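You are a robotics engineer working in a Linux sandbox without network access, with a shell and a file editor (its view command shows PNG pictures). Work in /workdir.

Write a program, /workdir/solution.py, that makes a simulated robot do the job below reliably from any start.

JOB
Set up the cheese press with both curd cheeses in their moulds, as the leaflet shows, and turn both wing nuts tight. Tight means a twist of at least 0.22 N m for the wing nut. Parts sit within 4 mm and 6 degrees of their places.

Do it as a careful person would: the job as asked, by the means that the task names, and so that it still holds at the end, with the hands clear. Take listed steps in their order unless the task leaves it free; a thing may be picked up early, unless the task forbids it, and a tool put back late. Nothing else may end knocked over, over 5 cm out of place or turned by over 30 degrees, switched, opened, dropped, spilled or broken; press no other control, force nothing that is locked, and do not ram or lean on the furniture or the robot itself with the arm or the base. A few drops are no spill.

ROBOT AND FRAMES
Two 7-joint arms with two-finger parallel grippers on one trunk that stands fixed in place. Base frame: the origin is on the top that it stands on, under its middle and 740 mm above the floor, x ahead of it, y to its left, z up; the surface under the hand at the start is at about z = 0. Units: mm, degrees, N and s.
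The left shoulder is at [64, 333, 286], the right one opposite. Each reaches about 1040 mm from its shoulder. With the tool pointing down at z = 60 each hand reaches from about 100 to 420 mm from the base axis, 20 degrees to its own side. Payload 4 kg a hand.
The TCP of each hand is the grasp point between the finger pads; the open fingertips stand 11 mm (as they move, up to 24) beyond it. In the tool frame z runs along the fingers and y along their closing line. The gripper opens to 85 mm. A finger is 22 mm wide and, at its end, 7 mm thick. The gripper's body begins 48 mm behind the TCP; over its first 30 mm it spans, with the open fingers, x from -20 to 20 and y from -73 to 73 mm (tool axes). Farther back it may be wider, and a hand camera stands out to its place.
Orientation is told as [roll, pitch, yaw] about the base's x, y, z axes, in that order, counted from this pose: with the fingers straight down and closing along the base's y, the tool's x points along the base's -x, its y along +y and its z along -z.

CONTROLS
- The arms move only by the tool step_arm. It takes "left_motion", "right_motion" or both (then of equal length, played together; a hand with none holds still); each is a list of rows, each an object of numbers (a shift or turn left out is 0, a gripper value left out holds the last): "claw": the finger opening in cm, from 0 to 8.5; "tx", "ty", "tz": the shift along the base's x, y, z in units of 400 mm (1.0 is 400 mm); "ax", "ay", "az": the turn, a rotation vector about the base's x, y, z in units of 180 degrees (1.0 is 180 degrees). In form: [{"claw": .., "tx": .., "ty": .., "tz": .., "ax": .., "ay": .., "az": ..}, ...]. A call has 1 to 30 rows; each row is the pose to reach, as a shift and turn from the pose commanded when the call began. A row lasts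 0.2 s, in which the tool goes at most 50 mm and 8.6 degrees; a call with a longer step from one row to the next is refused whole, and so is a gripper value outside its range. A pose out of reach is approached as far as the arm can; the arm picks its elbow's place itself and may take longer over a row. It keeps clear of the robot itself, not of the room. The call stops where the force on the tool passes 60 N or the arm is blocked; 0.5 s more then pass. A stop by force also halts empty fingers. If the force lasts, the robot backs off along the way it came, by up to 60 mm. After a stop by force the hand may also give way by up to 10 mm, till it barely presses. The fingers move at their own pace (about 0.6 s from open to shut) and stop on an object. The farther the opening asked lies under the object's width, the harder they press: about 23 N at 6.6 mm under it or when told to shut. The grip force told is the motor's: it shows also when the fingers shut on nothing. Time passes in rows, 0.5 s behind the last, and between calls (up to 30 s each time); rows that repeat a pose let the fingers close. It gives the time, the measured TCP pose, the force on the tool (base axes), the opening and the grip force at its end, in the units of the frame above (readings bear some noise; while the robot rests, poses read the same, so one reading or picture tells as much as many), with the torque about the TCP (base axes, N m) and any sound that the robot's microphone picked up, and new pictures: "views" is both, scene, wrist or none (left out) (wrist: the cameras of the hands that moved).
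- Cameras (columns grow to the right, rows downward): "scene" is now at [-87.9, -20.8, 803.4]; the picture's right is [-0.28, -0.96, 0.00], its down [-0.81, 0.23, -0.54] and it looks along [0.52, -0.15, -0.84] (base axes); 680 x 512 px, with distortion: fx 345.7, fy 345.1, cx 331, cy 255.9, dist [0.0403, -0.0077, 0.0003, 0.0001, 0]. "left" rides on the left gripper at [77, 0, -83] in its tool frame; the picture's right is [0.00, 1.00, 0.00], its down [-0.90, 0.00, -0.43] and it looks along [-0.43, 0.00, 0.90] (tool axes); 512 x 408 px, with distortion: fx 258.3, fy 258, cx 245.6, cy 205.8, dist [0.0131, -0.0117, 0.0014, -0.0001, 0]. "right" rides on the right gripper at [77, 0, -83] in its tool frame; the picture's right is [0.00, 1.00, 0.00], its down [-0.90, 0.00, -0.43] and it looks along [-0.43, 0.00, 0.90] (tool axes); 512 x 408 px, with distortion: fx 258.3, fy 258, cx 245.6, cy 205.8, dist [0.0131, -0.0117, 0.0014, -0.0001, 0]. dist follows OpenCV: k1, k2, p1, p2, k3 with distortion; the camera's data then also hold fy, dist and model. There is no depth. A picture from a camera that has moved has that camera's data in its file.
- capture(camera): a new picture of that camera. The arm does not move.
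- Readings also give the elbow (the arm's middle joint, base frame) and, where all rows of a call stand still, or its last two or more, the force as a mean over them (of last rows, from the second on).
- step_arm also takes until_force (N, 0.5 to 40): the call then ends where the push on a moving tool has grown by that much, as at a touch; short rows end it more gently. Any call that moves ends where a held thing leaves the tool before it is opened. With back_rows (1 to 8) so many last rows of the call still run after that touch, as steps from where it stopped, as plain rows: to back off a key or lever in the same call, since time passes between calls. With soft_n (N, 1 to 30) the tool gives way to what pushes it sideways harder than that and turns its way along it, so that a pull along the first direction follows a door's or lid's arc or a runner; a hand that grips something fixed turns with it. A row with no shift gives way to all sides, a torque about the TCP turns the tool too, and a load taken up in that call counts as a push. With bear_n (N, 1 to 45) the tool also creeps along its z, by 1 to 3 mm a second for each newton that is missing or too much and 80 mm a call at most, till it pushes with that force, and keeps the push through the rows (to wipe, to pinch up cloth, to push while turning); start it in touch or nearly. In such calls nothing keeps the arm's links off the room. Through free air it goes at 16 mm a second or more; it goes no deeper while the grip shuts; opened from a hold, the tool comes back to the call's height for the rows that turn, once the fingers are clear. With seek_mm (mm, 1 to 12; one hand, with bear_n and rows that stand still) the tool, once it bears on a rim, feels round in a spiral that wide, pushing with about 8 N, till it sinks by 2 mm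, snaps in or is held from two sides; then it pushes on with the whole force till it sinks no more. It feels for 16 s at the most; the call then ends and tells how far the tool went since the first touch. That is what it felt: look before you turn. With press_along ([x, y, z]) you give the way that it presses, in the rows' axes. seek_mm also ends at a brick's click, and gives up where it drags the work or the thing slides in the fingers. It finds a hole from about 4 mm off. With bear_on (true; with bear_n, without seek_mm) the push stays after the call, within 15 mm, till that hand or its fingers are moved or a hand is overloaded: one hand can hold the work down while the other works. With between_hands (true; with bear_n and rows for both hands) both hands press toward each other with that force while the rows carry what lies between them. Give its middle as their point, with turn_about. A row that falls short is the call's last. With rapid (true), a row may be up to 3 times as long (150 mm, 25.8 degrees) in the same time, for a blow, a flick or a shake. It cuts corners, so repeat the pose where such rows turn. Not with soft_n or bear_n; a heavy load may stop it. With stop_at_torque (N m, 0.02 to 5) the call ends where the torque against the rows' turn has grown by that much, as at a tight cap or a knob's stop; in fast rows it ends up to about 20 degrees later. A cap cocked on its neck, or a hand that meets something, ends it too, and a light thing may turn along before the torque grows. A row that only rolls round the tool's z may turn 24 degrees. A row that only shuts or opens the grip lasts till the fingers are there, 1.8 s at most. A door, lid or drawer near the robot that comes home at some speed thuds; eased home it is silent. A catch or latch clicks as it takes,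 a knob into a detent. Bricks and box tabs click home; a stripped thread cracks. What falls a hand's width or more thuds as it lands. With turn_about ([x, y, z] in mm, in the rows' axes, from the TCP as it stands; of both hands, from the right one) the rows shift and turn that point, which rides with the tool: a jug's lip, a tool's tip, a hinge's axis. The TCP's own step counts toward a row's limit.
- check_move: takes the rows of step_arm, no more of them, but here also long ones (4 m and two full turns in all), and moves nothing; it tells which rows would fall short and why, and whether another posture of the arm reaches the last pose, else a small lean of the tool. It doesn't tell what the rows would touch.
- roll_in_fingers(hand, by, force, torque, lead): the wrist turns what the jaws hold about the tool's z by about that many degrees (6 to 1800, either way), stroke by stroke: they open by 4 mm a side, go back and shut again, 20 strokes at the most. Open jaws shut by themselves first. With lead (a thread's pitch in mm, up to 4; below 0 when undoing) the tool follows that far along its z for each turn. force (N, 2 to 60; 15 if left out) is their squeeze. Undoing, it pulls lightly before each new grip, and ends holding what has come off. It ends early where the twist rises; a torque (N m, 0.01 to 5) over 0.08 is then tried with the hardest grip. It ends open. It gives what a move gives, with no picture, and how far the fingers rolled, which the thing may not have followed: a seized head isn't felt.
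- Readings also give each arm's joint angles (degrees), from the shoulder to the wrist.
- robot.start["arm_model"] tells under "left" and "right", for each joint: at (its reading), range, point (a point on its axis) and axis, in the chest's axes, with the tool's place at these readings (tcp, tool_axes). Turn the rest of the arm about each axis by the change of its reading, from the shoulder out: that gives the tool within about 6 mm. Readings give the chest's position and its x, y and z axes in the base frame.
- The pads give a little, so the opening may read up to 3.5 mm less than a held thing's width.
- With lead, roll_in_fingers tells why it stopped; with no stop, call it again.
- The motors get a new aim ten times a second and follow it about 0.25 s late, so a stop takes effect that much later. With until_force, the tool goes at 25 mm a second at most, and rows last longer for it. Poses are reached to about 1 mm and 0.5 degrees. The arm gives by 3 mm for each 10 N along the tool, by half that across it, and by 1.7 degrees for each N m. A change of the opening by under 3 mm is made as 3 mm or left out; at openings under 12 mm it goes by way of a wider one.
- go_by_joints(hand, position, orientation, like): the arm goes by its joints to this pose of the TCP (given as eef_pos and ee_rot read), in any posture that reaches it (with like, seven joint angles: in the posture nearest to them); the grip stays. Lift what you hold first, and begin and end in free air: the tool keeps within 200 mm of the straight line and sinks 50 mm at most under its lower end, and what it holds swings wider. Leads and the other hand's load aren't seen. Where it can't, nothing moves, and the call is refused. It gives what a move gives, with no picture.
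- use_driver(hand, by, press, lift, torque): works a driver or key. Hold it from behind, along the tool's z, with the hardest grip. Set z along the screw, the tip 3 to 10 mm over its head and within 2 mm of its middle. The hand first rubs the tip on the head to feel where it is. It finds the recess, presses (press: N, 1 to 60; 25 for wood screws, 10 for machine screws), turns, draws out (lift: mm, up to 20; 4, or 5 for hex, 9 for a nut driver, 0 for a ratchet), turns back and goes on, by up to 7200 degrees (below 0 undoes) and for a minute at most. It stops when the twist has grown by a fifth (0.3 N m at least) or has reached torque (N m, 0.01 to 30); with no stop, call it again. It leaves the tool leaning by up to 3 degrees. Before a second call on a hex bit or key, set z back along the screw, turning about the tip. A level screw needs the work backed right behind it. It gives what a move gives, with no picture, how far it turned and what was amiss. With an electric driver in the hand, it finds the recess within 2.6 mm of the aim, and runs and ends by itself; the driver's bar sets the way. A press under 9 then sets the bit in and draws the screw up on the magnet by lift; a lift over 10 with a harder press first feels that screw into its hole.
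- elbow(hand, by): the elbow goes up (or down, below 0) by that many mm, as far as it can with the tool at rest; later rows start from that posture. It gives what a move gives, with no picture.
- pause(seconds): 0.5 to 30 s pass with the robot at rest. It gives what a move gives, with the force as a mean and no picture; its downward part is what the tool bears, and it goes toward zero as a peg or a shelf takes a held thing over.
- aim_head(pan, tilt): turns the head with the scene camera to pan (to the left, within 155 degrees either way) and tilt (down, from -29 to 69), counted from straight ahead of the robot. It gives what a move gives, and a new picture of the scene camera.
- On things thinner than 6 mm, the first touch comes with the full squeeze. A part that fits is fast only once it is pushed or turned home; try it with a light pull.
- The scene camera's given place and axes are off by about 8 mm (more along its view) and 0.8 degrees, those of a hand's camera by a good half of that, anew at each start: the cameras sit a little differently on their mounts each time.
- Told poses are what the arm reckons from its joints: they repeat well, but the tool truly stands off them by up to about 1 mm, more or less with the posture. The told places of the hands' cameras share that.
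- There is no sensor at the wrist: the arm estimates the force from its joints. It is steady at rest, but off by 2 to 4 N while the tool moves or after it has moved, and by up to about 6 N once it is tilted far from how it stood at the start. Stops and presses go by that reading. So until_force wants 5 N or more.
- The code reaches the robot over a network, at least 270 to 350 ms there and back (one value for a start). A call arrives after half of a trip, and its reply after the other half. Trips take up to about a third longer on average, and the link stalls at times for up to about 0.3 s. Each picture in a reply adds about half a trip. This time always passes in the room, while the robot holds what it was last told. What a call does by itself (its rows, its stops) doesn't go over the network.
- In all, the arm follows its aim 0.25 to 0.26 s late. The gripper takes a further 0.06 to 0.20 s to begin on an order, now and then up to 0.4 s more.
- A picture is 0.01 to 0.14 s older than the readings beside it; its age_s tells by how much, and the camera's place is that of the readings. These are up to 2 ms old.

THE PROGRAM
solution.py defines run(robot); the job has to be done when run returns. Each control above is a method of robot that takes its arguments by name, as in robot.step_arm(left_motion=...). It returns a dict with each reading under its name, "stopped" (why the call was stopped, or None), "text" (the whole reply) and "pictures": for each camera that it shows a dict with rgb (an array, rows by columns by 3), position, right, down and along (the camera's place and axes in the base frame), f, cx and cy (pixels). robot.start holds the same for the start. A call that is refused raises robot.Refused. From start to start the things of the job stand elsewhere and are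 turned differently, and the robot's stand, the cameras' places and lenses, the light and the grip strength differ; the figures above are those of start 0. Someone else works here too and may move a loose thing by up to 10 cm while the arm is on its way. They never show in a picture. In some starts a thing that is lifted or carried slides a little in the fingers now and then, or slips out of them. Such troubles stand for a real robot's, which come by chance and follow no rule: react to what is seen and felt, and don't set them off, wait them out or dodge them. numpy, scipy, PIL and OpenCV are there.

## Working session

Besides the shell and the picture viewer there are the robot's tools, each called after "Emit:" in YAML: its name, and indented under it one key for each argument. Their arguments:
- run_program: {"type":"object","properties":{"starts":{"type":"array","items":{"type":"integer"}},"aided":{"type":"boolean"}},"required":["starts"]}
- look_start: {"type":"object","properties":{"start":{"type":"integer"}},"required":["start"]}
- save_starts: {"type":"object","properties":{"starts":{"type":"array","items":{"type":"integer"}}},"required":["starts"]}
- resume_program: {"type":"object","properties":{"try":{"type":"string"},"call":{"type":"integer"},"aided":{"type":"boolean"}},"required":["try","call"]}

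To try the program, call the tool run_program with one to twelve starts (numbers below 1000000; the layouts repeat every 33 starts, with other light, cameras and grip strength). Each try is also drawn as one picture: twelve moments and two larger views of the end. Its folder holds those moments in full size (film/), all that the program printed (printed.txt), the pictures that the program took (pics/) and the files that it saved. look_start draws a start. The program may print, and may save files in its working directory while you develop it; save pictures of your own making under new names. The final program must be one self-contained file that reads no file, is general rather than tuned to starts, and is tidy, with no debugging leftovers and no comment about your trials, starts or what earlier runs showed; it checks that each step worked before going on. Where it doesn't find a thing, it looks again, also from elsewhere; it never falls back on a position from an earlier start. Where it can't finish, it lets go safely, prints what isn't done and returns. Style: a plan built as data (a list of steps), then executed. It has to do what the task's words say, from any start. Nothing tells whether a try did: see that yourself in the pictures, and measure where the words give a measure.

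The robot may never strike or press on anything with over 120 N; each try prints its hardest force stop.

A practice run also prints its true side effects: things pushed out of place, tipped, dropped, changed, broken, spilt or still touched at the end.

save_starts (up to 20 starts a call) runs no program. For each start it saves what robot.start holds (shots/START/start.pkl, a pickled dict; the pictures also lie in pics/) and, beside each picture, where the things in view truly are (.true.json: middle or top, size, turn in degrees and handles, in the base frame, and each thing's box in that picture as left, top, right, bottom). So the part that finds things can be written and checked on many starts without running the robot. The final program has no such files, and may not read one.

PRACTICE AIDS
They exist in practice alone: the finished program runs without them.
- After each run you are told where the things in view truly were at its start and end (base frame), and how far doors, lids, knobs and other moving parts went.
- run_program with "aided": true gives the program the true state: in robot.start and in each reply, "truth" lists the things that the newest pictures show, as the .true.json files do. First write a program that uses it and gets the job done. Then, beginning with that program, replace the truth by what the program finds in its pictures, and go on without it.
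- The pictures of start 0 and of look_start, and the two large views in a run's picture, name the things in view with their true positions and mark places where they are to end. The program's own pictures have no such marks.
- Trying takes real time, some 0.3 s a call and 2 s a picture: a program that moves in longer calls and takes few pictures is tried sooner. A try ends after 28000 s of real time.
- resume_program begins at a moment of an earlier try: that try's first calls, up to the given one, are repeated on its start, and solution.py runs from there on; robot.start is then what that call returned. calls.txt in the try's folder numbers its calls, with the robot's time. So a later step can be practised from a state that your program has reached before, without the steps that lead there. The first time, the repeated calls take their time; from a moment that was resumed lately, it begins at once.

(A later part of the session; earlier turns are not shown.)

```bash
cd /workdir; sed -n 430,840p src/g_job.py; cat src/h_plan.py
```

```text
        return match, pose

    def look_at(self, points, weights, height):
        """Look at as much as can be of the weighted points; gives the picture and how much that is."""
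        options = [(gain * (1 if hand == self.hand else 0.4), hand, lane) for hand in HANDS
                   for gain, lane in [self.planner.vantage(hand, points, weights, height)] if lane]
        if not options:
            raise Trouble("no hand has room to look at the table")
        gain, hand, lane = max(options, key=first)
        trace("look at", hand, gain, weights.sum(), self.scene.missing(self.held))
        self.use(hand)
        self.travel(hand, lane.joints)
        return self.look(), gain

    def measure_leaflet(self):
        """The arms have to pass close by the leaflet, so it is measured better than the head's camera can."""
        leaflet = self.scene.loose_ones("leaflet")[0]
        rim = carry(leaflet.pose, EDGES["leaflet"][0][:, 0])
        for height in (300, 380):
            view, _ = self.look_at(rim, np.exp(-rim[:, 2] / 100), height)
            found = self.scene.sight(view, leaflet, 45)
            self.scene.set_leaflet(leaflet)
            self.survey(view)
            if found:
                return

    def attend(self, point):
        self.unseen = 0.02 + 4 * np.exp(-(length(self.scene.ground[:, :2] - point[:2]) / 130) ** 2)

    def look_round(self, heights):
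        """Look at what has been seen least; once all is seen, begin again from another height."""
        if self.unseen.sum() < 8:
            self.unseen, self.rounds = np.ones_like(self.unseen), self.rounds + 1
        view, gain = self.look_at(self.scene.ground, self.unseen, heights[self.rounds % len(heights)])
        self.survey(view)
        if gain < 2:
            self.unseen[:] = 0
        return view

    def explore(self, enough, looks):
        for _ in range(looks):
            if enough():
                return
            self.look_round((290, 220))

    def count_parts(self):
        self.explore(lambda: set(self.scene.missing()) <= {"board"}, 8)

    def seek(self, kind):
        """Look for a part, first round where one was lost; one that doesn't show standing upright is astray."""
        scene, near = self.scene, self.scene.lost.pop(kind, None)
        if near is not None:
            self.attend(near)
        self.explore(lambda: any(part.sure for part in scene.loose_ones(kind)), 3)
        self.explore(lambda: scene.loose_ones(kind), 7)
        if not scene.loose_ones(kind):
            scene.mislay(kind, scene.base.pose if near is None else shift(*near))

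    def inspect(self, guess):
        """Look from two sides where the stray part may lie; tells whether it is there."""
        scene, views, last = self.scene, [], self.scene.stray
        scene.stray = guess
        try:
            for _ in range(2):
                options = [(cost + 2.5 * (hand != self.hand), hand, lane) for hand in HANDS
                           for cost, lane in [self.planner.close_up(hand, guess, [view.eye for view in views])]]
                _, hand, lane = min(options, key=first)
                if lane is None:
                    return False
                self.use(hand)
                self.travel(hand, lane.joints)
                views.append(self.look())
            return scene.measure_stray(views)
        finally:
            if scene.stray is guess:
                scene.stray = last

    def find_stray(self):
        """Find the stray part: where it was left, in a seat that it was over, or from afar and then from close by."""
        scene, kind, near = self.scene, self.scene.stray.kind, self.scene.stray.pose
        scene.faint.clear()
        if scene.stray in scene.things() and self.inspect(scene.stray):
            return
        scene.mislay(kind, near)
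        seats = [seat for seat in scene.free_seats(kind).values() if apart(seat, near) < 25]
        if any(self.inspect(Thing(kind, seat, 0)) for seat in seats):
            return
        self.attend(near[:3, 3])
        for _ in range(8):
            if any(self.inspect(guess) for guess in scene.guess_stray(self.look_round((230, 200)))):
                return
        if not scene.settle_for_faint():
            scene.lost[kind] = near[:3, 3]
            raise Trouble(f"no {kind} is to be found")

    def recover(self):
        """After trouble: go up, and set down a part that is not held as it should be."""
        body, hand = self.body, self.hand
        if self.held and not self.grips():
            self.scene.mislay(self.held.kind, body.pose(hand) @ inverse(self.grasp.pose))
            self.held = None
        if not self.held:
            self.rise(body.aim(hand)[2, 3] + 40)
            body.set_fingers(hand, WIDE_OPEN)
        self.rise(230)
        if self.held:
            self.grasp.troubles += 1
            if self.grasp.troubles > 1 or not self.grasp.known:
                self.set_down(self.planner.free_places(self.held, body.pose(hand)[:3, 3]))

    # -------------------------------------------------------------- picking and setting down

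    def lower(self, *targets, step, seat, force=7):
        """Go down under guard till the hand is at the height of `seat` or blocked; tells how far above it ends."""
        body, hand = self.body, self.hand
        for _ in range(5):
            before = body.aim(hand)[2, 3]
            below = [target for target in targets if target[2, 3] < before - 0.1]
            stopped = below and body.glide(hand, *below, step=step[-len(below):], until_force=force)
            above = body.pose(hand)[2, 3] - seat[2, 3]
            trace("  lower", stopped and stopped[:60], above, body.force(hand))
            if self.held:
                self.check_grip()
            if not stopped or above < 2 or before - body.aim(hand)[2, 3] < 1:
                break
        return above

    def pick(self, plan):
        body, scene, hand, part, grasp = self.body, self.scene, plan.hand, plan.part, plan.grasp
        wanted, opening = plan.lane.tools[-1] @ inverse(grasp.pose), grasp.grip.width + grasp.grip.play

        def way():
            part.pose = facing(part.kind, part.pose, wanted)
            tools = way_down(part.pose @ grasp.pose)
            if not self.planner.lanes(hand, [tools], opening, part, least=0.5):
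                raise Trouble(f"the {part.kind} has to be taken another way")
            return tools

        self.use(hand)
        self.travel(hand, plan.lane.joints)
        view = self.look()
        if not scene.sight(view, part, 12):
            scene.lose(part)
        self.survey(view)
        if part not in scene.loose:
            raise Trouble(f"the {part.kind} is not where it was")
        body.glide(hand, way()[1], step=15, opening=opening)
        if not scene.sight(self.look(), part, 3, 0 if part.sure else 0.38):
            scene.lose(part)
            raise Trouble(f"the {part.kind} is not where it was")
        way()
        scene.loose.remove(part)
        self.take(part, grasp)
        self.look()

    def take(self, part, grasp):
        """From just over a part: go down beside it, grip it and lift it."""
        body, hand, grip = self.body, self.hand, grasp.grip
        top, over, goal = way_down(part.pose @ grasp.pose)
        self.scene.stray, self.grasp = part, replace(grasp, taken=grasp.pose)
        beside = self.lower(shift(z=20) @ goal, goal, step=(4, 4), seat=goal, force=8) < 3
        if beside:
            body.set_fingers(hand, grip.asked)
            trace("  closed", body.opening(hand), body.squeeze(hand))
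        if not (beside and self.grips()):
            self.scene.refuted.append(replace(part))
            body.set_fingers(hand, grip.width + grip.play)
            raise Trouble(f"the fingers missed the {part.kind}")
        self.held, self.scene.stray, part.sure = part, None, True
        body.glide(hand, over, top, step=(8, 20))

    def let_go(self):
        part, self.held = self.held, None
        self.body.set_fingers(self.hand, self.grasp.grip.width + 10)
        return part

    def set_down(self, places):
        """Set what the hand holds on the table, at the first of these places that it can reach."""
        body, hand, part = self.body, self.hand, self.held
        lane = next((lanes[0] for place in places for lanes in [self.planner.table_lanes(hand, part, place, self.grasp)]
                     if lanes), None)
        if lane is None:
            raise Trouble(f"there is no place for the {part.kind}")
        place = lane.tools[-1] @ inverse(self.grasp.pose)
        self.travel(hand, lane.joints)
        self.survey(self.look())
        if clearance(Thing(part.kind, place).skin[None], 0, solids_of(self.scene.things()))[0] < 10:
            raise Trouble(f"the place for the {part.kind} is taken")
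        top, over, goal = way_down(place @ self.grasp.pose)
        body.glide(hand, over, step=15)
        self.lower(shift(z=4) @ goal, shift(z=-2) @ goal, step=(4, 1.2), seat=goal, force=6)
        self.let_go()
        if self.grasp.known:
            self.scene.loose.append(Thing(part.kind, place))
        else:
            self.scene.stray = Thing(part.kind, place, 0)
        body.glide(hand, goal @ shift(z=-30), top, step=(8, 20))

    def draw_out(self, plan):
        body, hand = self.body, plan.hand
        _, over, touch, end, top = plan.lane.tools
        body.set_fingers(hand, 0)
        self.travel(hand, plan.lane.joints)
        body.glide(hand, over, step=8, until_force=12)
        self.lower(shift(z=-12) @ touch, step=(1.2,), seat=touch, force=6)
        self.scene.stray = Thing(plan.part.kind, plan.stop, 0)
        body.glide(hand, shift(*(end - touch)[:2, 3], -1.5) @ body.aim(hand), step=4, until_force=18)
        body.glide(hand, shift(z=(end - body.aim(hand))[2, 3]) @ body.aim(hand), top, step=(5, 15))
        body.set_fingers(hand, WIDE_OPEN)

    def bring_out(self):
        """Stand the stray part on a free place of the table, or at least draw it into the open."""
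        part = self.scene.stray
        plan = self.planner.rescue(part) or self.planner.drag(part)
        if plan is None:
            raise Trouble(f"no hand can take the {part.kind} as it lies")
        trace("RESCUE", part.kind, plan.hand, plan.cost, plan.grasp.grip.width if plan.grasp else "DRAG", lean_of(plan.lane.tools[-1]), plan.grasp and lean_of(plan.grasp.landing), plan.stop[:2, 3])
        self.use(plan.hand)
        if plan.grasp is None:
            self.draw_out(plan)
            return
        self.travel(plan.hand, plan.lane.joints)
        self.body.glide(plan.hand, plan.lane.tools[1], step=15, opening=plan.grasp.grip.width + plan.grasp.grip.play)
        self.take(part, plan.grasp)
        self.set_down([plan.stop])

    def retrieve(self):
        """Find the stray part, and bring it out unless it lies well as it is."""
        scene = self.scene
        self.find_stray()
        part, side = scene.stray, scene.adopt_stray()
        if side is not None and not scene.sight_seated(self.look(), scene.press[part.kind, side]):
            scene.refuted.append(part)
            scene.unseat(part.kind, side)
        elif scene.stray:
            self.bring_out()

    def fetch(self, kind, side):
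        """Take up a part so that it can go to its seat, by way of a stop if no one grasp does for both."""
        scene, planner = self.scene, self.planner
        if not scene.stray:
            self.seek(kind)
        if scene.stray:
            self.retrieve()
            return
        parts = scene.loose_ones(kind)
        plans = [plan for part in parts for plan in [planner.transfer(part, part.pose, side, self.hand)] if plan]
        plans = plans or [plan for part in parts for plan in [planner.relay(part, side)] if plan]
        if plans:
            plan = min(plans, key=lambda plan: plan.cost)
            trace("FETCH", kind, side, plan.hand, plan.cost, plan.part.pose[:3, 3], lean_of(plan.grasp.pose), plan.grasp.grip.spot, plan.stop is not None)
            self.pick(plan)
            if plan.stop is not None:
                self.set_down([plan.stop])
            return
        scene.lose(parts[0])
        if not (parts[0].sure and self.inspect(parts[0])):
            raise Trouble(f"no hand can take the {kind} to the press")
        self.bring_out()

    # -------------------------------------------------------------- building the press

    def seek_press(self):
        self.rise(330)
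        self.scene.seek_press(self.look())

    def sight_press(self, host=None):
        view = self.look()
        if not self.scene.sight_press(view, host):
            self.seek_press()
            raise Trouble("the press is not where it was")
        return view

    def put(self, kind, side):
        """Set a part into its seat."""
        body, scene, seat = self.body, self.scene, SEATS[kind]
        for _ in range(6):
            if not self.held and (kind, side) not in scene.press:
                self.fetch(kind, side)
        if (kind, side) in scene.press:
            return
        hand, lanes = self.hand, self.held and self.planner.seat_lanes(self.hand, kind, side, self.grasp)
        if not lanes:
            raise Trouble(f"the {kind} cannot be brought to its seat")
        top, look, entry, _ = lanes[0].tools
        spin = turn(z=yaw_of(inverse(scene.seat(kind, side)) @ entry @ inverse(self.grasp.pose)))

        def tool(height):
            return shift(z=height - seat.height) @ scene.seat(kind, side) @ spin @ self.grasp.pose

        self.travel(hand, lanes[0].joints)
        if seat.entry < POST_TOP:
            self.sight_press()
            body.glide(hand, tool(seat.entry + seat.look[2]), step=12)
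        self.sight_press(scene.host(kind, side))
        for _ in range(3):
            planned = tool(seat.entry + 8)
            body.glide(hand, planned, step=10)
            self.sight_press()
            if np.abs(difference(planned, tool(seat.entry + 8))).max() < 1.5:
                break
        if kind == "cheese":
            goal = tool(seat.entry + 2 - self.grasp.grip.tips)
            above = self.lower(tool(seat.entry + 4), goal, step=(2, 1.5), seat=goal)
        else:
            lowest = seat.height - (1.5 if kind == "follower" else 3)
            heights = sorted((seat.entry + 4, seat.entry - 5, seat.height + 4, lowest), reverse=True)
            above = self.lower(*map(tool, heights), step=(2, 1.2, 5, 1.2), seat=tool(seat.height))
            if above > 3:
                body.play(hand, [body.aim(hand)] * 2, bear_n=7, seek_mm=3, press_along=[0, 0, -1])
                above = body.pose(hand)[2, 3] - tool(seat.height)[2, 3]
                trace("  felt", above, difference(tool(seat.height), body.pose(hand)), body.readings["text"][:400])
        if above > 3:
            body.glide(hand, tool(seat.entry + 10), step=6)
            self.grasp.known = False
            self.seek_press()
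            raise Trouble(f"the {kind} jams {above:.0f} mm over its seat")
        part = scene.press[kind, side] = self.let_go()
        part.pose = scene.seat(kind, side) @ spin
        body.glide(hand, tool(seat.entry + 10), look, step=(10, 25))
        body.set_fingers(hand, WIDE_OPEN)
        seated = scene.sight_seated(self.look(), part)
        body.glide(hand, top, step=25)
        if not seated and not scene.sight_seated(self.look(), part):
            scene.unseat(kind, side)
            raise Trouble(f"the {kind} is not in its seat")

    # -------------------------------------------------------------- the wing nuts

    def sight_nut(self, side):
        """Measure how a wing nut is turned and how far down its post it is."""
        view, nut = self.sight_press(), self.scene.press["wing nut", side]
        place, others = self.scene.seat("wing nut", side), self.scene.things(nut)
        poses = np.array([flat(*place[:2, 3], yaw, height) for yaw in range(0, 180, 3)
                          for height in np.arange(NUT_HOME - 3, NUT_HOME + 11, 0.7)]).reshape(12, -1, 4, 4)
        matches = np.array([Outline(view, Thing("wing nut", group[len(group) // 2]), others).match(group)
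                            for group in poses])
        pose = poses.reshape(-1, 4, 4)[matches.argmax()]
        frame = flat(*pose[:2, 3], yaw_of(view.tool), pose[2, 3])
        pose = refine(view, [Thing("wing nut", pose)], others, (0.2, 0.5, 2, 0.01, 0.01, 3), frame) @ pose
        match = Outline(view, Thing("wing nut", pose), others).match(pose)
        trace("  nut", side, match, pose[:3, 3] - place[:3, 3], pose[2, 3], yaw_of(pose))
        if match < 0.25:
            raise Trouble("the wing nut is not on its post")
        nut.pose = pose
        return nut

    def screw(self, side, tight):
        """Turn a wing nut down its post by half turns: till it is just over the bar, or till it is tight."""
        body, planner = self.body, self.planner
        options = [(lanes[0].cost + 0.6 * (hand != self.hand), hand, lanes[0]) for hand in HANDS
                   for lanes in [planner.nut_lanes(hand, side)] if lanes]
        if not options:
            raise Trouble("no hand can turn the wing nut")
        _, hand, lane = min(options, key=first)
        yaw = yaw_of(lane.tools[-1] @ turn(z=-STROKE[1]) @ DOWN)
        self.use(hand)
        self.travel(hand, lane.joints)
        nut = self.sight_nut(side)
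        trace("SCREW", side, hand, lane.cost, lane.joints)
        roll, height = (yaw - yaw_of(nut.pose) - STROKE[0]) % 180 + STROKE[0], nut.pose[2, 3]
        body.glide(hand, planner.nut_tool(side, yaw, 200) @ turn(z=roll), opening=NUT_OPENING)
        idle, is_tight = [], False
        while not is_tight and height > NUT_HOME + (-4 if tight else 1.0):
            home = planner.nut_tool(side, yaw, max(NUT_HOME + 4, height + 2.5))
            if idle:
                roll = STROKE[0]
                rolls = np.r_[STROKE[1], np.linspace(STROKE[1], roll, 16), roll]
                body.play(hand, [home @ turn(z=angle) for angle in rolls], [NUT_OPENING])
                body.true_up(hand)
            body.glide(hand, home @ turn(z=roll), step=8)
            body.set_fingers(hand, 0)
            if abs(body.opening(hand) - NUT_GRIP.width) > 3.5:
                body.set_fingers(hand, NUT_OPENING)
                raise Trouble("the fingers missed the wing nut")
            pressed = len(idle) < 2 and height > NUT_HOME + 4
            is_tight = self.turn_nut(home, roll, np.median(idle or [0]), pressed)
            idle.append(body.twist(hand))
            trace("  stroke", side, height, pressed, idle[-1], difference(body.aim(hand), body.pose(hand))[:3], body.force(hand))
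            height -= THREAD_PITCH * (STROKE[1] - max(roll, 0)) / 360
        if is_tight:
            body.glide(hand, body.aim(hand) @ turn(z=-15))
        body.set_fingers(hand, NUT_OPENING)
        body.glide(hand, shift(z=200 + tip_reach(NUT_GRIP.width) - body.aim(hand)[2, 3]) @ body.aim(hand), step=15)
        if self.sight_nut(side).pose[2, 3] > NUT_HOME + 3:
            raise Trouble("the wing nut has not come down to the bar")
        if tight and not is_tight:
            raise Trouble("the wing nut is not tight yet")

    def turn_nut(self, home, roll, idle, pressed):
        """One stroke, in small steps once the twist rises; tells whether the nut is tight."""
        body, hand, careful = self.body, self.hand, 0
        while roll < STROKE[1] - 1:
            goal = roll + 3 if careful else STROKE[1]
            rolls = np.linspace(roll, goal, int((goal - roll) / 9) + 2)[1:]
            options = {"bear_n": 5} if pressed and not careful else {}
            stopped = body.play(hand, [home @ turn(z=angle) for angle in rolls], stop_at_torque=0.55, **options)
            roll = goal + (yaw_of(inverse(home @ turn(z=goal)) @ body.aim(hand)) - 10) % -360 + 10 if stopped else goal
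            twist = body.twist(hand) - max(idle, 0)
            trace("  turn", stopped and stopped[:60], roll, body.twist(hand), body.opening(hand), body.pose(hand)[2, 3], body.force(hand), body.joints(hand)[[2, 6]])
            if twist > TIGHT:
                return True
            careful = 10 if stopped else max(careful - 1, 0)
        return False

    def stand_clear(self):
        """Leave whatever is held on the table, and take both hands away."""
        if self.held:
            self.set_down(self.planner.free_places(self.held, self.body.pose(self.hand)[:3, 3]))
        self.rest(self.hand)
        self.rest(other(self.hand))


# ------------------------------------------------------------------ the plan

@dataclass(frozen=True)
class Step:
    text: str
    action: object
    arguments: tuple = ()


LEAFLET_ORDER = ("tray", "mould", "cheese", "follower", "wooden bar", "spring", "red bar", "wing nut")
LAST_STEP = Step("stand clear", Job.stand_clear)   # taken also where the job cannot be finished
ATTEMPTS, ATTEMPTS_ALIKE = 18, 6


def make_plan():
    names = {-1: "first ", 0: "", 1: "second "}
    plan = [Step("find the press", Job.find_press)]
    plan += [Step(f"measure the camera of the {hand} hand", Job.calibrate, (hand,)) for hand in HANDS]
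    plan += [Step("measure the leaflet", Job.measure_leaflet), Step("look for the parts", Job.count_parts)]
    plan += [Step(f"set the {names[side]}{kind} in its place", Job.put, (kind, side))
             for kind in LEAFLET_ORDER for side in sides_of(kind)]
    plan += [Step("turn the first wing nut down to the bar", Job.screw, (-1, False)),
             Step("turn the second wing nut tight", Job.screw, (1, True)),
             Step("turn the first wing nut tight", Job.screw, (-1, True)),
             Step("try the second wing nut again", Job.screw, (1, True))]
    return plan


def carry_out(job, step):
    """Try a step, getting clear after each trouble; tells whether it was done."""
    troubles = []
    while len(troubles) < ATTEMPTS and max(map(troubles.count, troubles), default=0) < ATTEMPTS_ALIKE:
        try:
            if troubles:
                job.recover()
            step.action(job, *step.arguments)
            return True
        except (Trouble, job.body.robot.Refused, ValueError) as trouble:
            troubles.append(str(trouble))
            print(f"{step.text}: {trouble}")
            trace("TROUBLE", step.text, trouble)
    return False


def run(robot):
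    job, plan = Job(robot), make_plan()
    while plan and carry_out(job, plan[0]):
        plan.pop(0)
    if job.scene.press and not carry_out(job, LAST_STEP):
        plan.append(LAST_STEP)
    if plan:
        print("Not done: " + "; ".join(step.text for step in plan))
    else:
        print("The press is set up and both wing nuts are tight.")
```

```bash
cd /workdir; cat dev/c74.py; cat dev/ed.py; cat dev/final.py; cat dev/load.py; grep -n "class Looks" -A32 src/c_vision.py; grep -n "def judged" -A14 src/c_vision.py; grep -n "^def find" -A45 src/c_vision.py; grep -n "class Thing" -A40 src/b_parts.py
```

```text
from common import *; from load import load; from mont import mont; import glob,sys
from PIL import Image
np.set_printoptions(precision=2,suppress=True)
S=load(False); L=readlog('041_start241')
fs=sorted(glob.glob('/workdir/runs/042_start241/pics/*right.json'))
for f in fs:
  for sure in (False,):
    p=json.load(open(f)); p['rgb']=np.array(Image.open(f[:-5]+'.png').convert('RGB')); print('==',f[-14:],sure)
    job=restore(S,241,L[74]); v=S.View(p); tool=v.told@S.inverse(S.CAMERA)
    job.body.readings['right_eef_pos']=tool[:3,3]; job.body.readings['right_ee_rot']=[0,0,S.yaw_of(tool@S.DOWN)]; job.body.commanded={h:job.body.reading(h) for h in S.HANDS}
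    v=view_of(S,job,dict(hand='right',pic=p)); sc=job.scene
    part=S.Thing('spring',S.flat(*v.tool[:2,3]),300,sure); print(part.pose[:3,3])
    sc.loose=[t for t in sc.loose if t.kind!='spring']+[part]
    print(sc.sight(v,part,12),part.sure); sc.survey(v); print(part in sc.loose,[(t.kind,t.pose[:2,3],t.sure) for t in sc.loose if t.kind=='spring'])
def edit(f,*pairs):
    f='/workdir/src/'+f if '/' not in f else f
    s=open(f).read()
    for a,b in pairs:
        assert s.count(a)==1,(f,a,s.count(a)); s=s.replace(a,b)
    open(f,'w').write(s)
def cut(f,a,b,new):
    f='/workdir/src/'+f if '/' not in f else f
    s=open(f).read(); assert s.count(a)==1,(a,s.count(a)); i=s.index(a); j=s.index(b,i+1) if b else len(s)
    open(f,'w').write(s[:i]+new+s[j:])
import load,re,ast
lines=[l for l in load.source().splitlines(True) if not re.match(r'\s*trace\(.*\)\s*$',l)]
text=''.join(lines); ast.parse(text); assert not re.search(r'(?<![.\w])(?<!def )trace\(',text)
import sys; open(sys.argv[1] if len(sys.argv)>1 else '/workdir/solution.py','w').write(text)
import glob,os,re
def source(): return ''.join(open(f).read() for f in sorted(glob.glob('/workdir/src/[a-y]_*.py')))
def load(quiet=True):
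    import sys,importlib; name=f'sol{os.getpid()}'; sys.dont_write_bytecode=True; os.makedirs('/tmp/sols',exist_ok=True); sys.path.append('/tmp/sols')
    open(f'/tmp/sols/{name}.py','w').write(source()+'\n\ndef trace(*a): '+('pass' if quiet else 'print(*a)')+'\n')
    return importlib.import_module(name)
def build(*names):
    open('/workdir/solution.py','w').write(source()+''.join(open('/workdir/dev/'+n+'.py').read() for n in ('shim',*names)))
if __name__=='__main__':
    import sys; build(*sys.argv[1:])
278:def judged(view, kind, pose, match):
279-    """A thing as a picture shows it; from afar, a strip of floor can pass for the board."""
280-    distance = length(pose[:3, 3] - view.eye)
281-    return Thing(kind, pose, distance, match > LOOKS[kind].match + 0.13 and (kind != "board" or distance < 300))
282-
283-
284-def find(view, kinds, known, area):
285-    """The things of these kinds that a picture shows in an area, besides the known ones; the plain ones first."""
286-    found = []
287-    for group in ([kind for kind in group if kind in kinds] for group in SEARCH_ORDER):
288-        others = trusted(known + found)
289-        cover = solids_of(thing for thing in others if thing.sure and (thing.kind != "board" or "wooden bar" in group))
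290-        clear, fits = view.clear_of(cover) if group else None, []
291-        for kind in group:
292-            for _, place in spot(view, kind, area, clear):
284:def find(view, kinds, known, area):
285-    """The things of these kinds that a picture shows in an area, besides the known ones; the plain ones first."""
286-    found = []
287-    for group in ([kind for kind in group if kind in kinds] for group in SEARCH_ORDER):
288-        others = trusted(known + found)
289-        cover = solids_of(thing for thing in others if thing.sure and (thing.kind != "board" or "wooden bar" in group))
290-        clear, fits = view.clear_of(cover) if group else None, []
291-        for kind in group:
292-            for _, place in spot(view, kind, area, clear):
293-                reach, twist = 9 + LOOKS[kind].face[1] / 12, 12 if kind == "wing nut" else 5
294-                match, pose = fit(view, kind, attitudes(Thing(kind, place), view.eye), others, reach, twist)
295-                fits.append((match, judged(view, kind, pose, match)))
296-        for match, thing in sorted(fits, key=first, reverse=True):
297-            share = Outline(view, thing, others).share
298-            trace("    candidate", thing.kind, thing.pose[:3, 3], match, share)
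299-            rivals = [near for near in known + found if (near.sure or near in found) and thing.overlaps(near)]
300-            if (match > LOOKS[thing.kind].match and share > (0.5 if thing.kind == "leaflet" else 0.7)
301-                    and not any(near.sure or not thing.sure for near in rivals)):
302-                found = [near for near in found if near not in rivals] + [thing]
303-    return found
304-
305-
306-def is_printed(view, leaflet):
307-    """Whether what was taken for the leaflet is full of drawings, which a corner of the table is not."""
308-    points = carry(leaflet.pose, Area(LEAFLET_FACE, (-190, 191), (20, 290)).grid(20))
309-    return length(view.sample(view.ridges, view.project(points[view.shows(points)]))).mean() > 0.25
310-
311-
312:def find_mount(views, seen):
313-    """How a camera sits off its told place, from the poses of the base as several views gave them.
314-
315-    Returns that, the base's true pose, and how well each view then shows it.
316-    """
317-    start = flat(*seen[-1][:2, 3], yaw_of(seen[-1]))
318-    marks = np.array(list(product((-100, 100), (-50, 50), (20, 100))), float)
319-
320-    def place(change):
321-        mount, base = nudged(np.eye(4), change[:6]), nudged(start, np.r_[change[6:8], 0, 0, 0, change[8]])
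322-        return [(view.told @ mount, base) for view in views]
323-
324-    def misses(change):
325-        return np.concatenate([(carry(inverse(camera) @ base, marks) - carry(inverse(view.pose) @ pose, marks)).ravel()
326-                               for (camera, base), view, pose in zip(place(change), views, seen)] + [0.1 * change[:6]])
327-
328-    change = least_squares(misses, np.zeros(9), loss="soft_l1").x
329-    for _ in range(3):
330-        for view, (camera, base) in zip(views, place(change)):
331-            view.pose = camera
332-        outlines = [Outline(view, Thing("base", base)) for view in views]
333-        change = change + adjust(outlines, lambda more: place(change + more), (5, 5, 5, 1, 1, 0.1, 5, 5, 2))
334-    base = place(change)[0][1]
335-    return nudged(np.eye(4), change[:6]), base, [outline.match(base) for outline in outlines]
199:class Thing:
200-    kind: str
201-    pose: np.ndarray
202-    range: float = np.inf   # from how far it was last measured
203-    sure: bool = True       # whether a picture has shown it beyond doubt
204-
205-    @property
206-    def solids(self):
207-        return [solid.moved(self.pose) for solid in SOLIDS[self.kind]]
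208-
209-    @property
210-    def skin(self):
211-        return carry(self.pose, part_skin(self.kind))
212-
213-    def overlaps(self, another):
214-        """Whether both cannot lie there; a cheese may lie on the board."""
215-        if {self.kind, another.kind} == {"board", "cheese"}:
216-            return False
217-        return length(centre_of(self) - centre_of(another)) < 12 or any(
218-            footprint(one.kind).moved(one.pose).distance(two.skin).min() < -5
219-            for one, two in ((self, another), (another, self)))
220-
221-
222-def solids_of(things):
223-    return [solid for thing in things for solid in thing.solids]
224-
225-
226-@lru_cache(maxsize=None)
227-def part_skin(kind, spacing=11):
228-    return np.vstack([solid.skin(spacing) for solid in SOLIDS[kind]])
229-
230-
231-@lru_cache(maxsize=None)
232-def height_of(kind):
233-    return part_skin(kind)[:, 2].max()
234-
235-
236-@lru_cache(maxsize=None)
237-def footprint(kind):
238-    """An upright solid that stands where a thing covers the table."""
239-    long, wide = 2 * np.abs(part_skin(kind)[:, :2]).max(0)
```

```bash
cd /workdir; grep -n "Looks" -B1 -A3 src/b_parts.py | head -80; sed -n 190,200p src/b_parts.py; cat src/e_motion.py
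```

```text
97-@dataclass(frozen=True)
98:class Looks:
99-    """How a kind of thing is picked out in a picture."""
100-    count: int
101-    colour: tuple       # brightness, redness and yellowness against the table; None: grey and rich in edges
--
107-LOOKS = {
108:    "leaflet": Looks(1, (1.45, 0.0, 0.01), (420, 300, 0), 0.2, 0.45),
109:    "base": Looks(1, (1.55, 0.0, 0.0), (270, 140, 22), 0.25, 0.5),
110:    "board": Looks(1, (0.56, 0.33, 0.2), (170, 80, 10), 0.25, 0.43),
111:    "tray": Looks(1, (0.72, -0.35, -0.56), (164, 88, 10)),
112:    "wooden bar": Looks(1, (1.15, 0.24, 0.3), (244, 34, 14), 0.25, 0.58),
113:    "red bar": Looks(1, (0.8, 1.1, 0.02), (244, 28, 10), 0.25, 0.55),
114:    "cheese": Looks(2, (1.7, 0.04, 0.24), (0, 50, 34), 0.25, 0.38),
115:    "follower": Looks(2, (1.1, 0.24, 0.3), (0, 52, 14)),
116:    "mould": Looks(2, None, (0, 66, 40), 0.13, 0.5),
117:    "wing nut": Looks(2, (0.67, 0.22, 0.46), (0, 20, 9), 0.25, 0.32),
118:    "spring": Looks(2, None, (0, 22, 15), 0.28, 0.3),
119-}
120-SEARCH_ORDER = (("leaflet",), ("base",), ("board", "tray", "wooden bar", "red bar"), ("cheese", "follower"),
121-                ("mould", "wing nut"), ("spring",))
    "wooden bar": [(34, 20, shift(x, 0, 10)) for x in BAR_PLACES] + faces(16, 5, BAR_PLACES),
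    "spring": diameters(20, 14.5, 12, 7, 17) + faces(24, 18),
    "red bar": [(28, 14, shift(x, 0, 8)) for x in BAR_PLACES] + faces(12, 0, BAR_PLACES),
    "wing nut": [(17.4, 0, flat(0, 0, yaw, 6)) for yaw in (0, 28, -28)] + [(45, 0, flat(0, 0, 90, 12.3))] + faces(13, 0)
    + [(4.6, 0, shift(s * 21, 0, 12)) for s in SIDES],
}


@dataclass(eq=False)
class Thing:
    kind: str

# ------------------------------------------------------------------ planning and moving

LOOSE_TOP = 45.0
TABLE = block((-2000, 2000), (-2000, 2000), (-50, 0))
FOLDS = ((-5, 0, 100, 0, 85), (-25, 0, 95, 0, 110), (5, 0, 60, 0, 112))    # joints 2 to 6 of an arm that is drawn in


@dataclass
class Lane:
    """A way for the tool, with the posture at its first pose."""
    cost: float
    index: int
    joints: np.ndarray
    tools: np.ndarray


class Space:
    """What one arm has to keep clear of."""

    def __init__(self, arm, things, body):
        self.arm, self.things, self.body = arm, things, body

    def refused(self, joints):
        """Whether these postures are close to one that the robot would not go to."""
        return (np.abs(joints[:, None] - self.arm.refused).max(2) < 12).any(1)

    def hand_gap(self, tools, opening, load=None):
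        """Clearance of the hand, and of the points of its load, at each tool pose."""
        skin = hand_skin(round(opening))
        if load is not None:
            skin = np.vstack([skin, load])
        points = skin @ tools[:, :3, :3].transpose(0, 2, 1) + tools[:, None, :3, 3]
        radii = np.where(skin[:, 2] < -15, 4.0, 0.0)
        return np.minimum(clearance(points, radii, self.things),
                          clearance(points, radii + 3, self.body + self.arm.column))

    def arm_gap(self, joints):
        """Clearance of the arm's links, also between the hand and the upper arm."""
        tools, centres = self.arm.spheres(joints)
        radii = Arm.LINK_RADII
        hand = np.stack([tools[:, :3, 3] - back * tools[:, :3, 2] for back in (0, 70, 140)], 1)
        return np.min([clearance(centres, radii + 6, self.things + self.body),
                       clearance(centres[:, 8:], radii[8:] + 6, self.arm.column),
                       length(hand[:, :, None] - centres[:, None, :6]).min((1, 2)) - 115,
                       (centres[..., 2] - radii).min(1)], 0)

    def gap(self, joints, opening, load=None):
        tools = self.arm.chain(joints)[0]
        lowest = tools[:, 2, 3] - 26
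        if load is not None:
            lowest = np.minimum(lowest, (tools[:, 2, :3] @ load.T).min(1) + tools[:, 2, 3])
        return np.min([self.hand_gap(tools, opening, load), self.arm_gap(joints), lowest - LOOSE_TOP], 0)

    def lanes(self, tools, opening, near, least=1.5):
        """The usable ones of several straight ways (ways, poses, 4, 4), the best first."""
        count, stops = tools.shape[:2]
        found = []
        for swivel in (0, 25, -25, 50, -50):
            joints, room = self.arm.solve(tools.reshape(-1, 4, 4), swivel)
            joints, room = joints.reshape(count, stops, 7), room.reshape(count, stops).min(1)
            steady = np.abs(np.diff(joints, axis=1)).max((1, 2), initial=0) < 50
            for index in np.flatnonzero((room > 3) & steady & ~self.refused(joints[:, 0])):
                hand_gap, arm_gap = self.hand_gap(tools[index], opening).min(), self.arm_gap(joints[index]).min()
                if hand_gap > least and arm_gap > 4:
                    cost = (4 * np.exp(-hand_gap / 7) + 3 * np.exp(-arm_gap / 15) + 3 * np.exp(-room[index] / 10)
                            + abs(swivel) / 80 + np.abs(joints[index, 0] - near).max() / 300)
                    found.append(Lane(cost, index, joints[index, 0], tools[index]))
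            if found and min(lane.cost for lane in found) < 1.5:
                break
        return sorted(found, key=lambda lane: lane.cost)

    def raised(self, joints, height, nearest, farthest):
        """The posture with the tool at least that high and the wrist within a ring round the shoulder."""
        pose = self.arm.pose(joints)
        pose[2, 3] = max(pose[2, 3], height)
        wrist = pose[:3, 3] - self.arm.wrist * pose[:3, 2] - self.arm.shoulder
        farthest = min(farthest, np.sqrt(max(680 ** 2 - wrist[2] ** 2, nearest ** 2)))
        radius = length(wrist[:2])
        pose[:2, 3] += wrist[:2] * (np.clip(radius, nearest, farthest) / radius - 1)
        reached, miss = self.arm.settle(joints[None], pose[None], 10, keep_elbow=True)
        return reached[0] if miss[0] < 1 and self.arm.room(reached)[0] > 1 else None

    def vias(self, start, goal):
        """Sets of postures to go by: raised and folded ones first, then more and more scattered ones."""
        marks = (start, (start + goal) / 2, goal)
        vias = [self.raised(joints, height, *ring) for joints, height, ring
                in product(marks, (0, 130, 210, 270, 350), ((250, 700), (300, 360), (450, 700), (560, 700)))]
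        vias += [np.r_[joints[0], self.arm.signs[1:6] * fold, joints[6]] for joints, fold in product(marks, FOLDS)]
        yield np.unique(np.round([via for via in vias if via is not None], 1), axis=0)
        for count in (90, 240):
            joints = np.repeat(marks, count // 3, 0)
            low, high = (-200, -200, 0, 0, 0, -40), (200, 200, 220, 0, 0, 40)
            changes = np.random.default_rng(count).uniform(low, high, (count, 6))
            poses = np.array([nudged(pose, change) for pose, change in zip(self.arm.chain(joints)[0], changes)])
            joints, miss = self.arm.settle(joints, poses, 10, keep_elbow=True)
            yield joints[(miss < 1) & (self.arm.room(joints) > 1)]

    def route(self, start, goal, opening, load=None):
        """The shortest clear chain of postures from start to goal, or None."""
        nodes = np.array([start, goal])
        blocked = [(0, 1)] if self.refused(nodes)[1] else []
        ends = self.gap(nodes, opening, load).min()
        margin = min(16.0, 0.7 * ends, ends - 2)

        @lru_cache(maxsize=None)
        def clear(leg):
            return all(self.gap(between(*nodes[list(leg)], spacing), opening, load).min() >= margin
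                       for spacing in (9, 1.2))

        for vias in self.vias(start, goal):
            nodes = np.vstack([nodes, vias[(self.gap(vias, opening, load) >= margin) & ~self.refused(vias)]])
            steps = np.abs(nodes[:, None] - nodes)
            efforts = steps.max(2) + 0.3 * steps[..., :4].sum(2) + 15
            while True:
                efforts[tuple(np.reshape(blocked, (-1, 2)).T.astype(int))] = np.inf
                onward, chain = dijkstra(efforts, indices=1, return_predecessors=True)[1], [0]
                if onward[0] < 0:
                    break
                while chain[-1] != 1:
                    chain.append(onward[chain[-1]])
                leg = next((leg for leg in zip(chain, chain[1:]) if not clear(leg)), None)
                if leg is None:
                    return nodes[chain[1:]]
                blocked += [leg, leg[::-1]]
        return None


def between(start, goal, spacing):
    """Postures on the straight way through joint space; the wrist's joints may step wider."""
    span = np.max(np.abs(goal - start) * [1, 1, 1, 1, 0.6, 0.6, 0.25])
    return np.linspace(start, goal, int(span / spacing) + 2)[1:]


def line(start, end, shift_step, turn_step=8.0):
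    """Evenly spaced poses from behind start up to end."""
    change = difference(start, end)
    count = int(np.ceil(max(length(change[:3]) / shift_step, length(change[3:]) / turn_step, 1e-6)))
    return [nudged(start, change * (step + 1) / count) for step in range(count)]


class Body:
    """The robot's controls in terms of poses, with its latest readings.

    The told place of a hand's camera lies a little off the commanded pose, by an amount that
    changes with the posture; poses are kept in the camera's reckoning, in which things are measured.
    """

    def __init__(self, robot):
        self.robot, self.readings = robot, dict(robot.start)
        chest = shift(*robot.start["chest position"])
        chest[:3, :3] = np.transpose(robot.start["chest axes"])
        self.arms = {hand: Arm(robot.start["arm_model"][hand], chest) for hand in HANDS}
        self.mounts = {hand: np.eye(4) for hand in HANDS}
        self.offsets = {hand: np.eye(4) for hand in HANDS}
        self.heights = {hand: [] for hand in HANDS}
        self.looked_from = np.eye(4)
        self.commanded = {hand: self.reading(hand) for hand in HANDS}

    def call(self, control, **arguments):
        reply = getattr(self.robot, control)(**arguments)
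        self.readings.update(reply)
        return reply

    def reading(self, hand):
        pose = shift(*self.readings[hand + "_eef_pos"])
        pose[:3, :3] = Rotation.from_euler("xyz", self.readings[hand + "_ee_rot"], degrees=True).as_matrix()
        return pose @ DOWN

    def pose(self, hand):
        return self.offsets[hand] @ self.reading(hand)

    def aim(self, hand):
        return self.offsets[hand] @ self.commanded[hand]

    def joints(self, hand):
        return np.array(self.readings[hand + "_joint angles"], float)

    def opening(self, hand):
        return float(np.clip(self.readings[hand + "_width"], 0, WIDE_OPEN))

    def squeeze(self, hand):
        return self.readings[hand + "_grasp_force"]

    def force(self, hand):
        return np.array(self.readings[hand + "_ft_force"], float)

    def twist(self, hand):
        """The torque against a clockwise turn of a hand that points down."""
        return self.readings[hand + "_moment"][2]

    def solids(self, hand, joints=None):
        arm, joints = self.arms[hand], self.joints(hand) if joints is None else joints
        pose = arm.pose(joints)
        return arm.column + arm.links(joints) + [solid.moved(pose) for solid in hand_solids(round(self.opening(hand)))]

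    def overview(self):
        view = View(self.call("capture", camera="scene")["pictures"]["scene"])
        view.screens = self.solids("left") + self.solids("right") + MAST[:3]
        return view

    def tool_at(self, hand, camera):
        """The tool's pose that goes with the told pose of its camera.

        A camera may sit forward or back on its mount; how far is told by its heights against those of the tool.
        """
        self.heights[hand].append((camera[2, 2], (camera - self.reading(hand) @ CAMERA)[2, 3]))
        slopes, excess = np.transpose(self.heights[hand])
        return camera @ shift(z=-slopes @ excess / (slopes @ slopes)) @ inverse(CAMERA)

    def look(self, hand):
        view = View(self.call("capture", camera=hand)["pictures"][hand], self.mounts[hand])
        view.tool = self.tool_at(hand, view.told)
        share = 0.6 if length(difference(self.looked_from, view.tool)) < 70 else 1.0
        self.offsets[hand][:3, 3] += share * (view.tool - self.aim(hand))[:3, 3]
        self.looked_from = view.tool
        fingers = [solid for solid in hand_solids(round(self.opening(hand))) if solid.place[0, 3] < 30]
        view.screens = [solid.moved(view.tool) for solid in fingers] + self.solids(other(hand)) + MAST
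        return view

    def play(self, hand, poses, openings=None, **options):
        """One call through the poses; a guarded one returns why it was stopped, if it was."""
        start, scale = self.aim(hand), np.repeat([400, 180], 3)
        rows = [dict(zip(("tx", "ty", "tz", "ax", "ay", "az"), (difference(start, pose) / scale).tolist()))
                for pose in poses]
        for row, opening in zip(rows, openings or ()):
            row["claw"] = float(opening) / 10
        stopped = self.call("step_arm", **{hand + "_motion": rows}, **options)["stopped"]
        reached = poses[-1]
        if "seek_mm" in options:
            reached = self.pose(hand)
        elif stopped:
            passed = [start] + [pose for a, b in zip([start, *poses], poses) for pose in line(a, b, 0.2, 0.3)]
            reached = min(passed, key=lambda pose: length(difference(pose, self.pose(hand))))
        if "bear_n" in options:
            reached = shift(z=(self.pose(hand) - reached)[2, 3]) @ reached
        self.commanded[hand] = inverse(self.offsets[hand]) @ reached
        if stopped and not options:
            raise Trouble(f"the {hand} arm was stopped: {stopped}")
        return stopped

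    def glide(self, hand, *targets, step=30.0, opening=None, **options):
        """Take the tool along straight lines through the targets, by `step` a row on each."""
        poses = [self.aim(hand)]
        for target, stride in zip(targets, np.broadcast_to(step, len(targets))):
            poses += line(poses[-1], target, stride)
        for row in range(1, len(poses), 30):
            stopped = self.play(hand, poses[row:row + 30], None if opening is None else [opening], **options)
            if stopped:
                return stopped
        return None

    def true_up(self, hand):
        """A tool that touches nothing stands where it is commanded; mend the reckoning if that says otherwise."""
        place = self.reading(hand)[:3, 3]
        trace("  true up", place - self.commanded[hand][:3, 3], self.force(hand))
        if length(place - self.commanded[hand][:3, 3]) > 2:
            self.commanded[hand][:3, 3] = place

    def set_fingers(self, hand, opening):
        self.play(hand, [self.aim(hand)] * 3, [opening])

    def swing(self, hand, joints, splits=2):
        """Go straight through joint space, in halves where the robot refuses that way or would take another.

        It takes a way of its own where the tool would bow or sag far from the straight line.
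        """
        tools = self.arms[hand].chain(np.linspace(self.joints(hand), joints, 13))[0]
        points, middle = tools[:, :3, 3], (self.joints(hand) + joints) / 2
        if (length(points - np.linspace(points[0], points[-1], len(points))).max() > 110
                or points[:, 2].min() < points[[0, -1], 2].min() - 25):
            self.swing(hand, middle, splits)
            self.swing(hand, joints, splits)
            return
        angles = Rotation.from_matrix((tools[-1] @ DOWN)[:3, :3]).as_euler("xyz", degrees=True)
        try:
            stopped = self.call("go_by_joints", hand=hand, position=points[-1].tolist(),
                                orientation=angles.tolist(), like=joints.tolist())["stopped"]
        except self.robot.Refused:
            if not splits:
                raise
            self.swing(hand, middle, splits - 1)
            self.swing(hand, joints, splits - 1)
            return
        self.commanded[hand] = self.reading(hand) if stopped else tools[-1]
        if stopped:
            raise Trouble(f"the {hand} arm was stopped: {stopped}")
```

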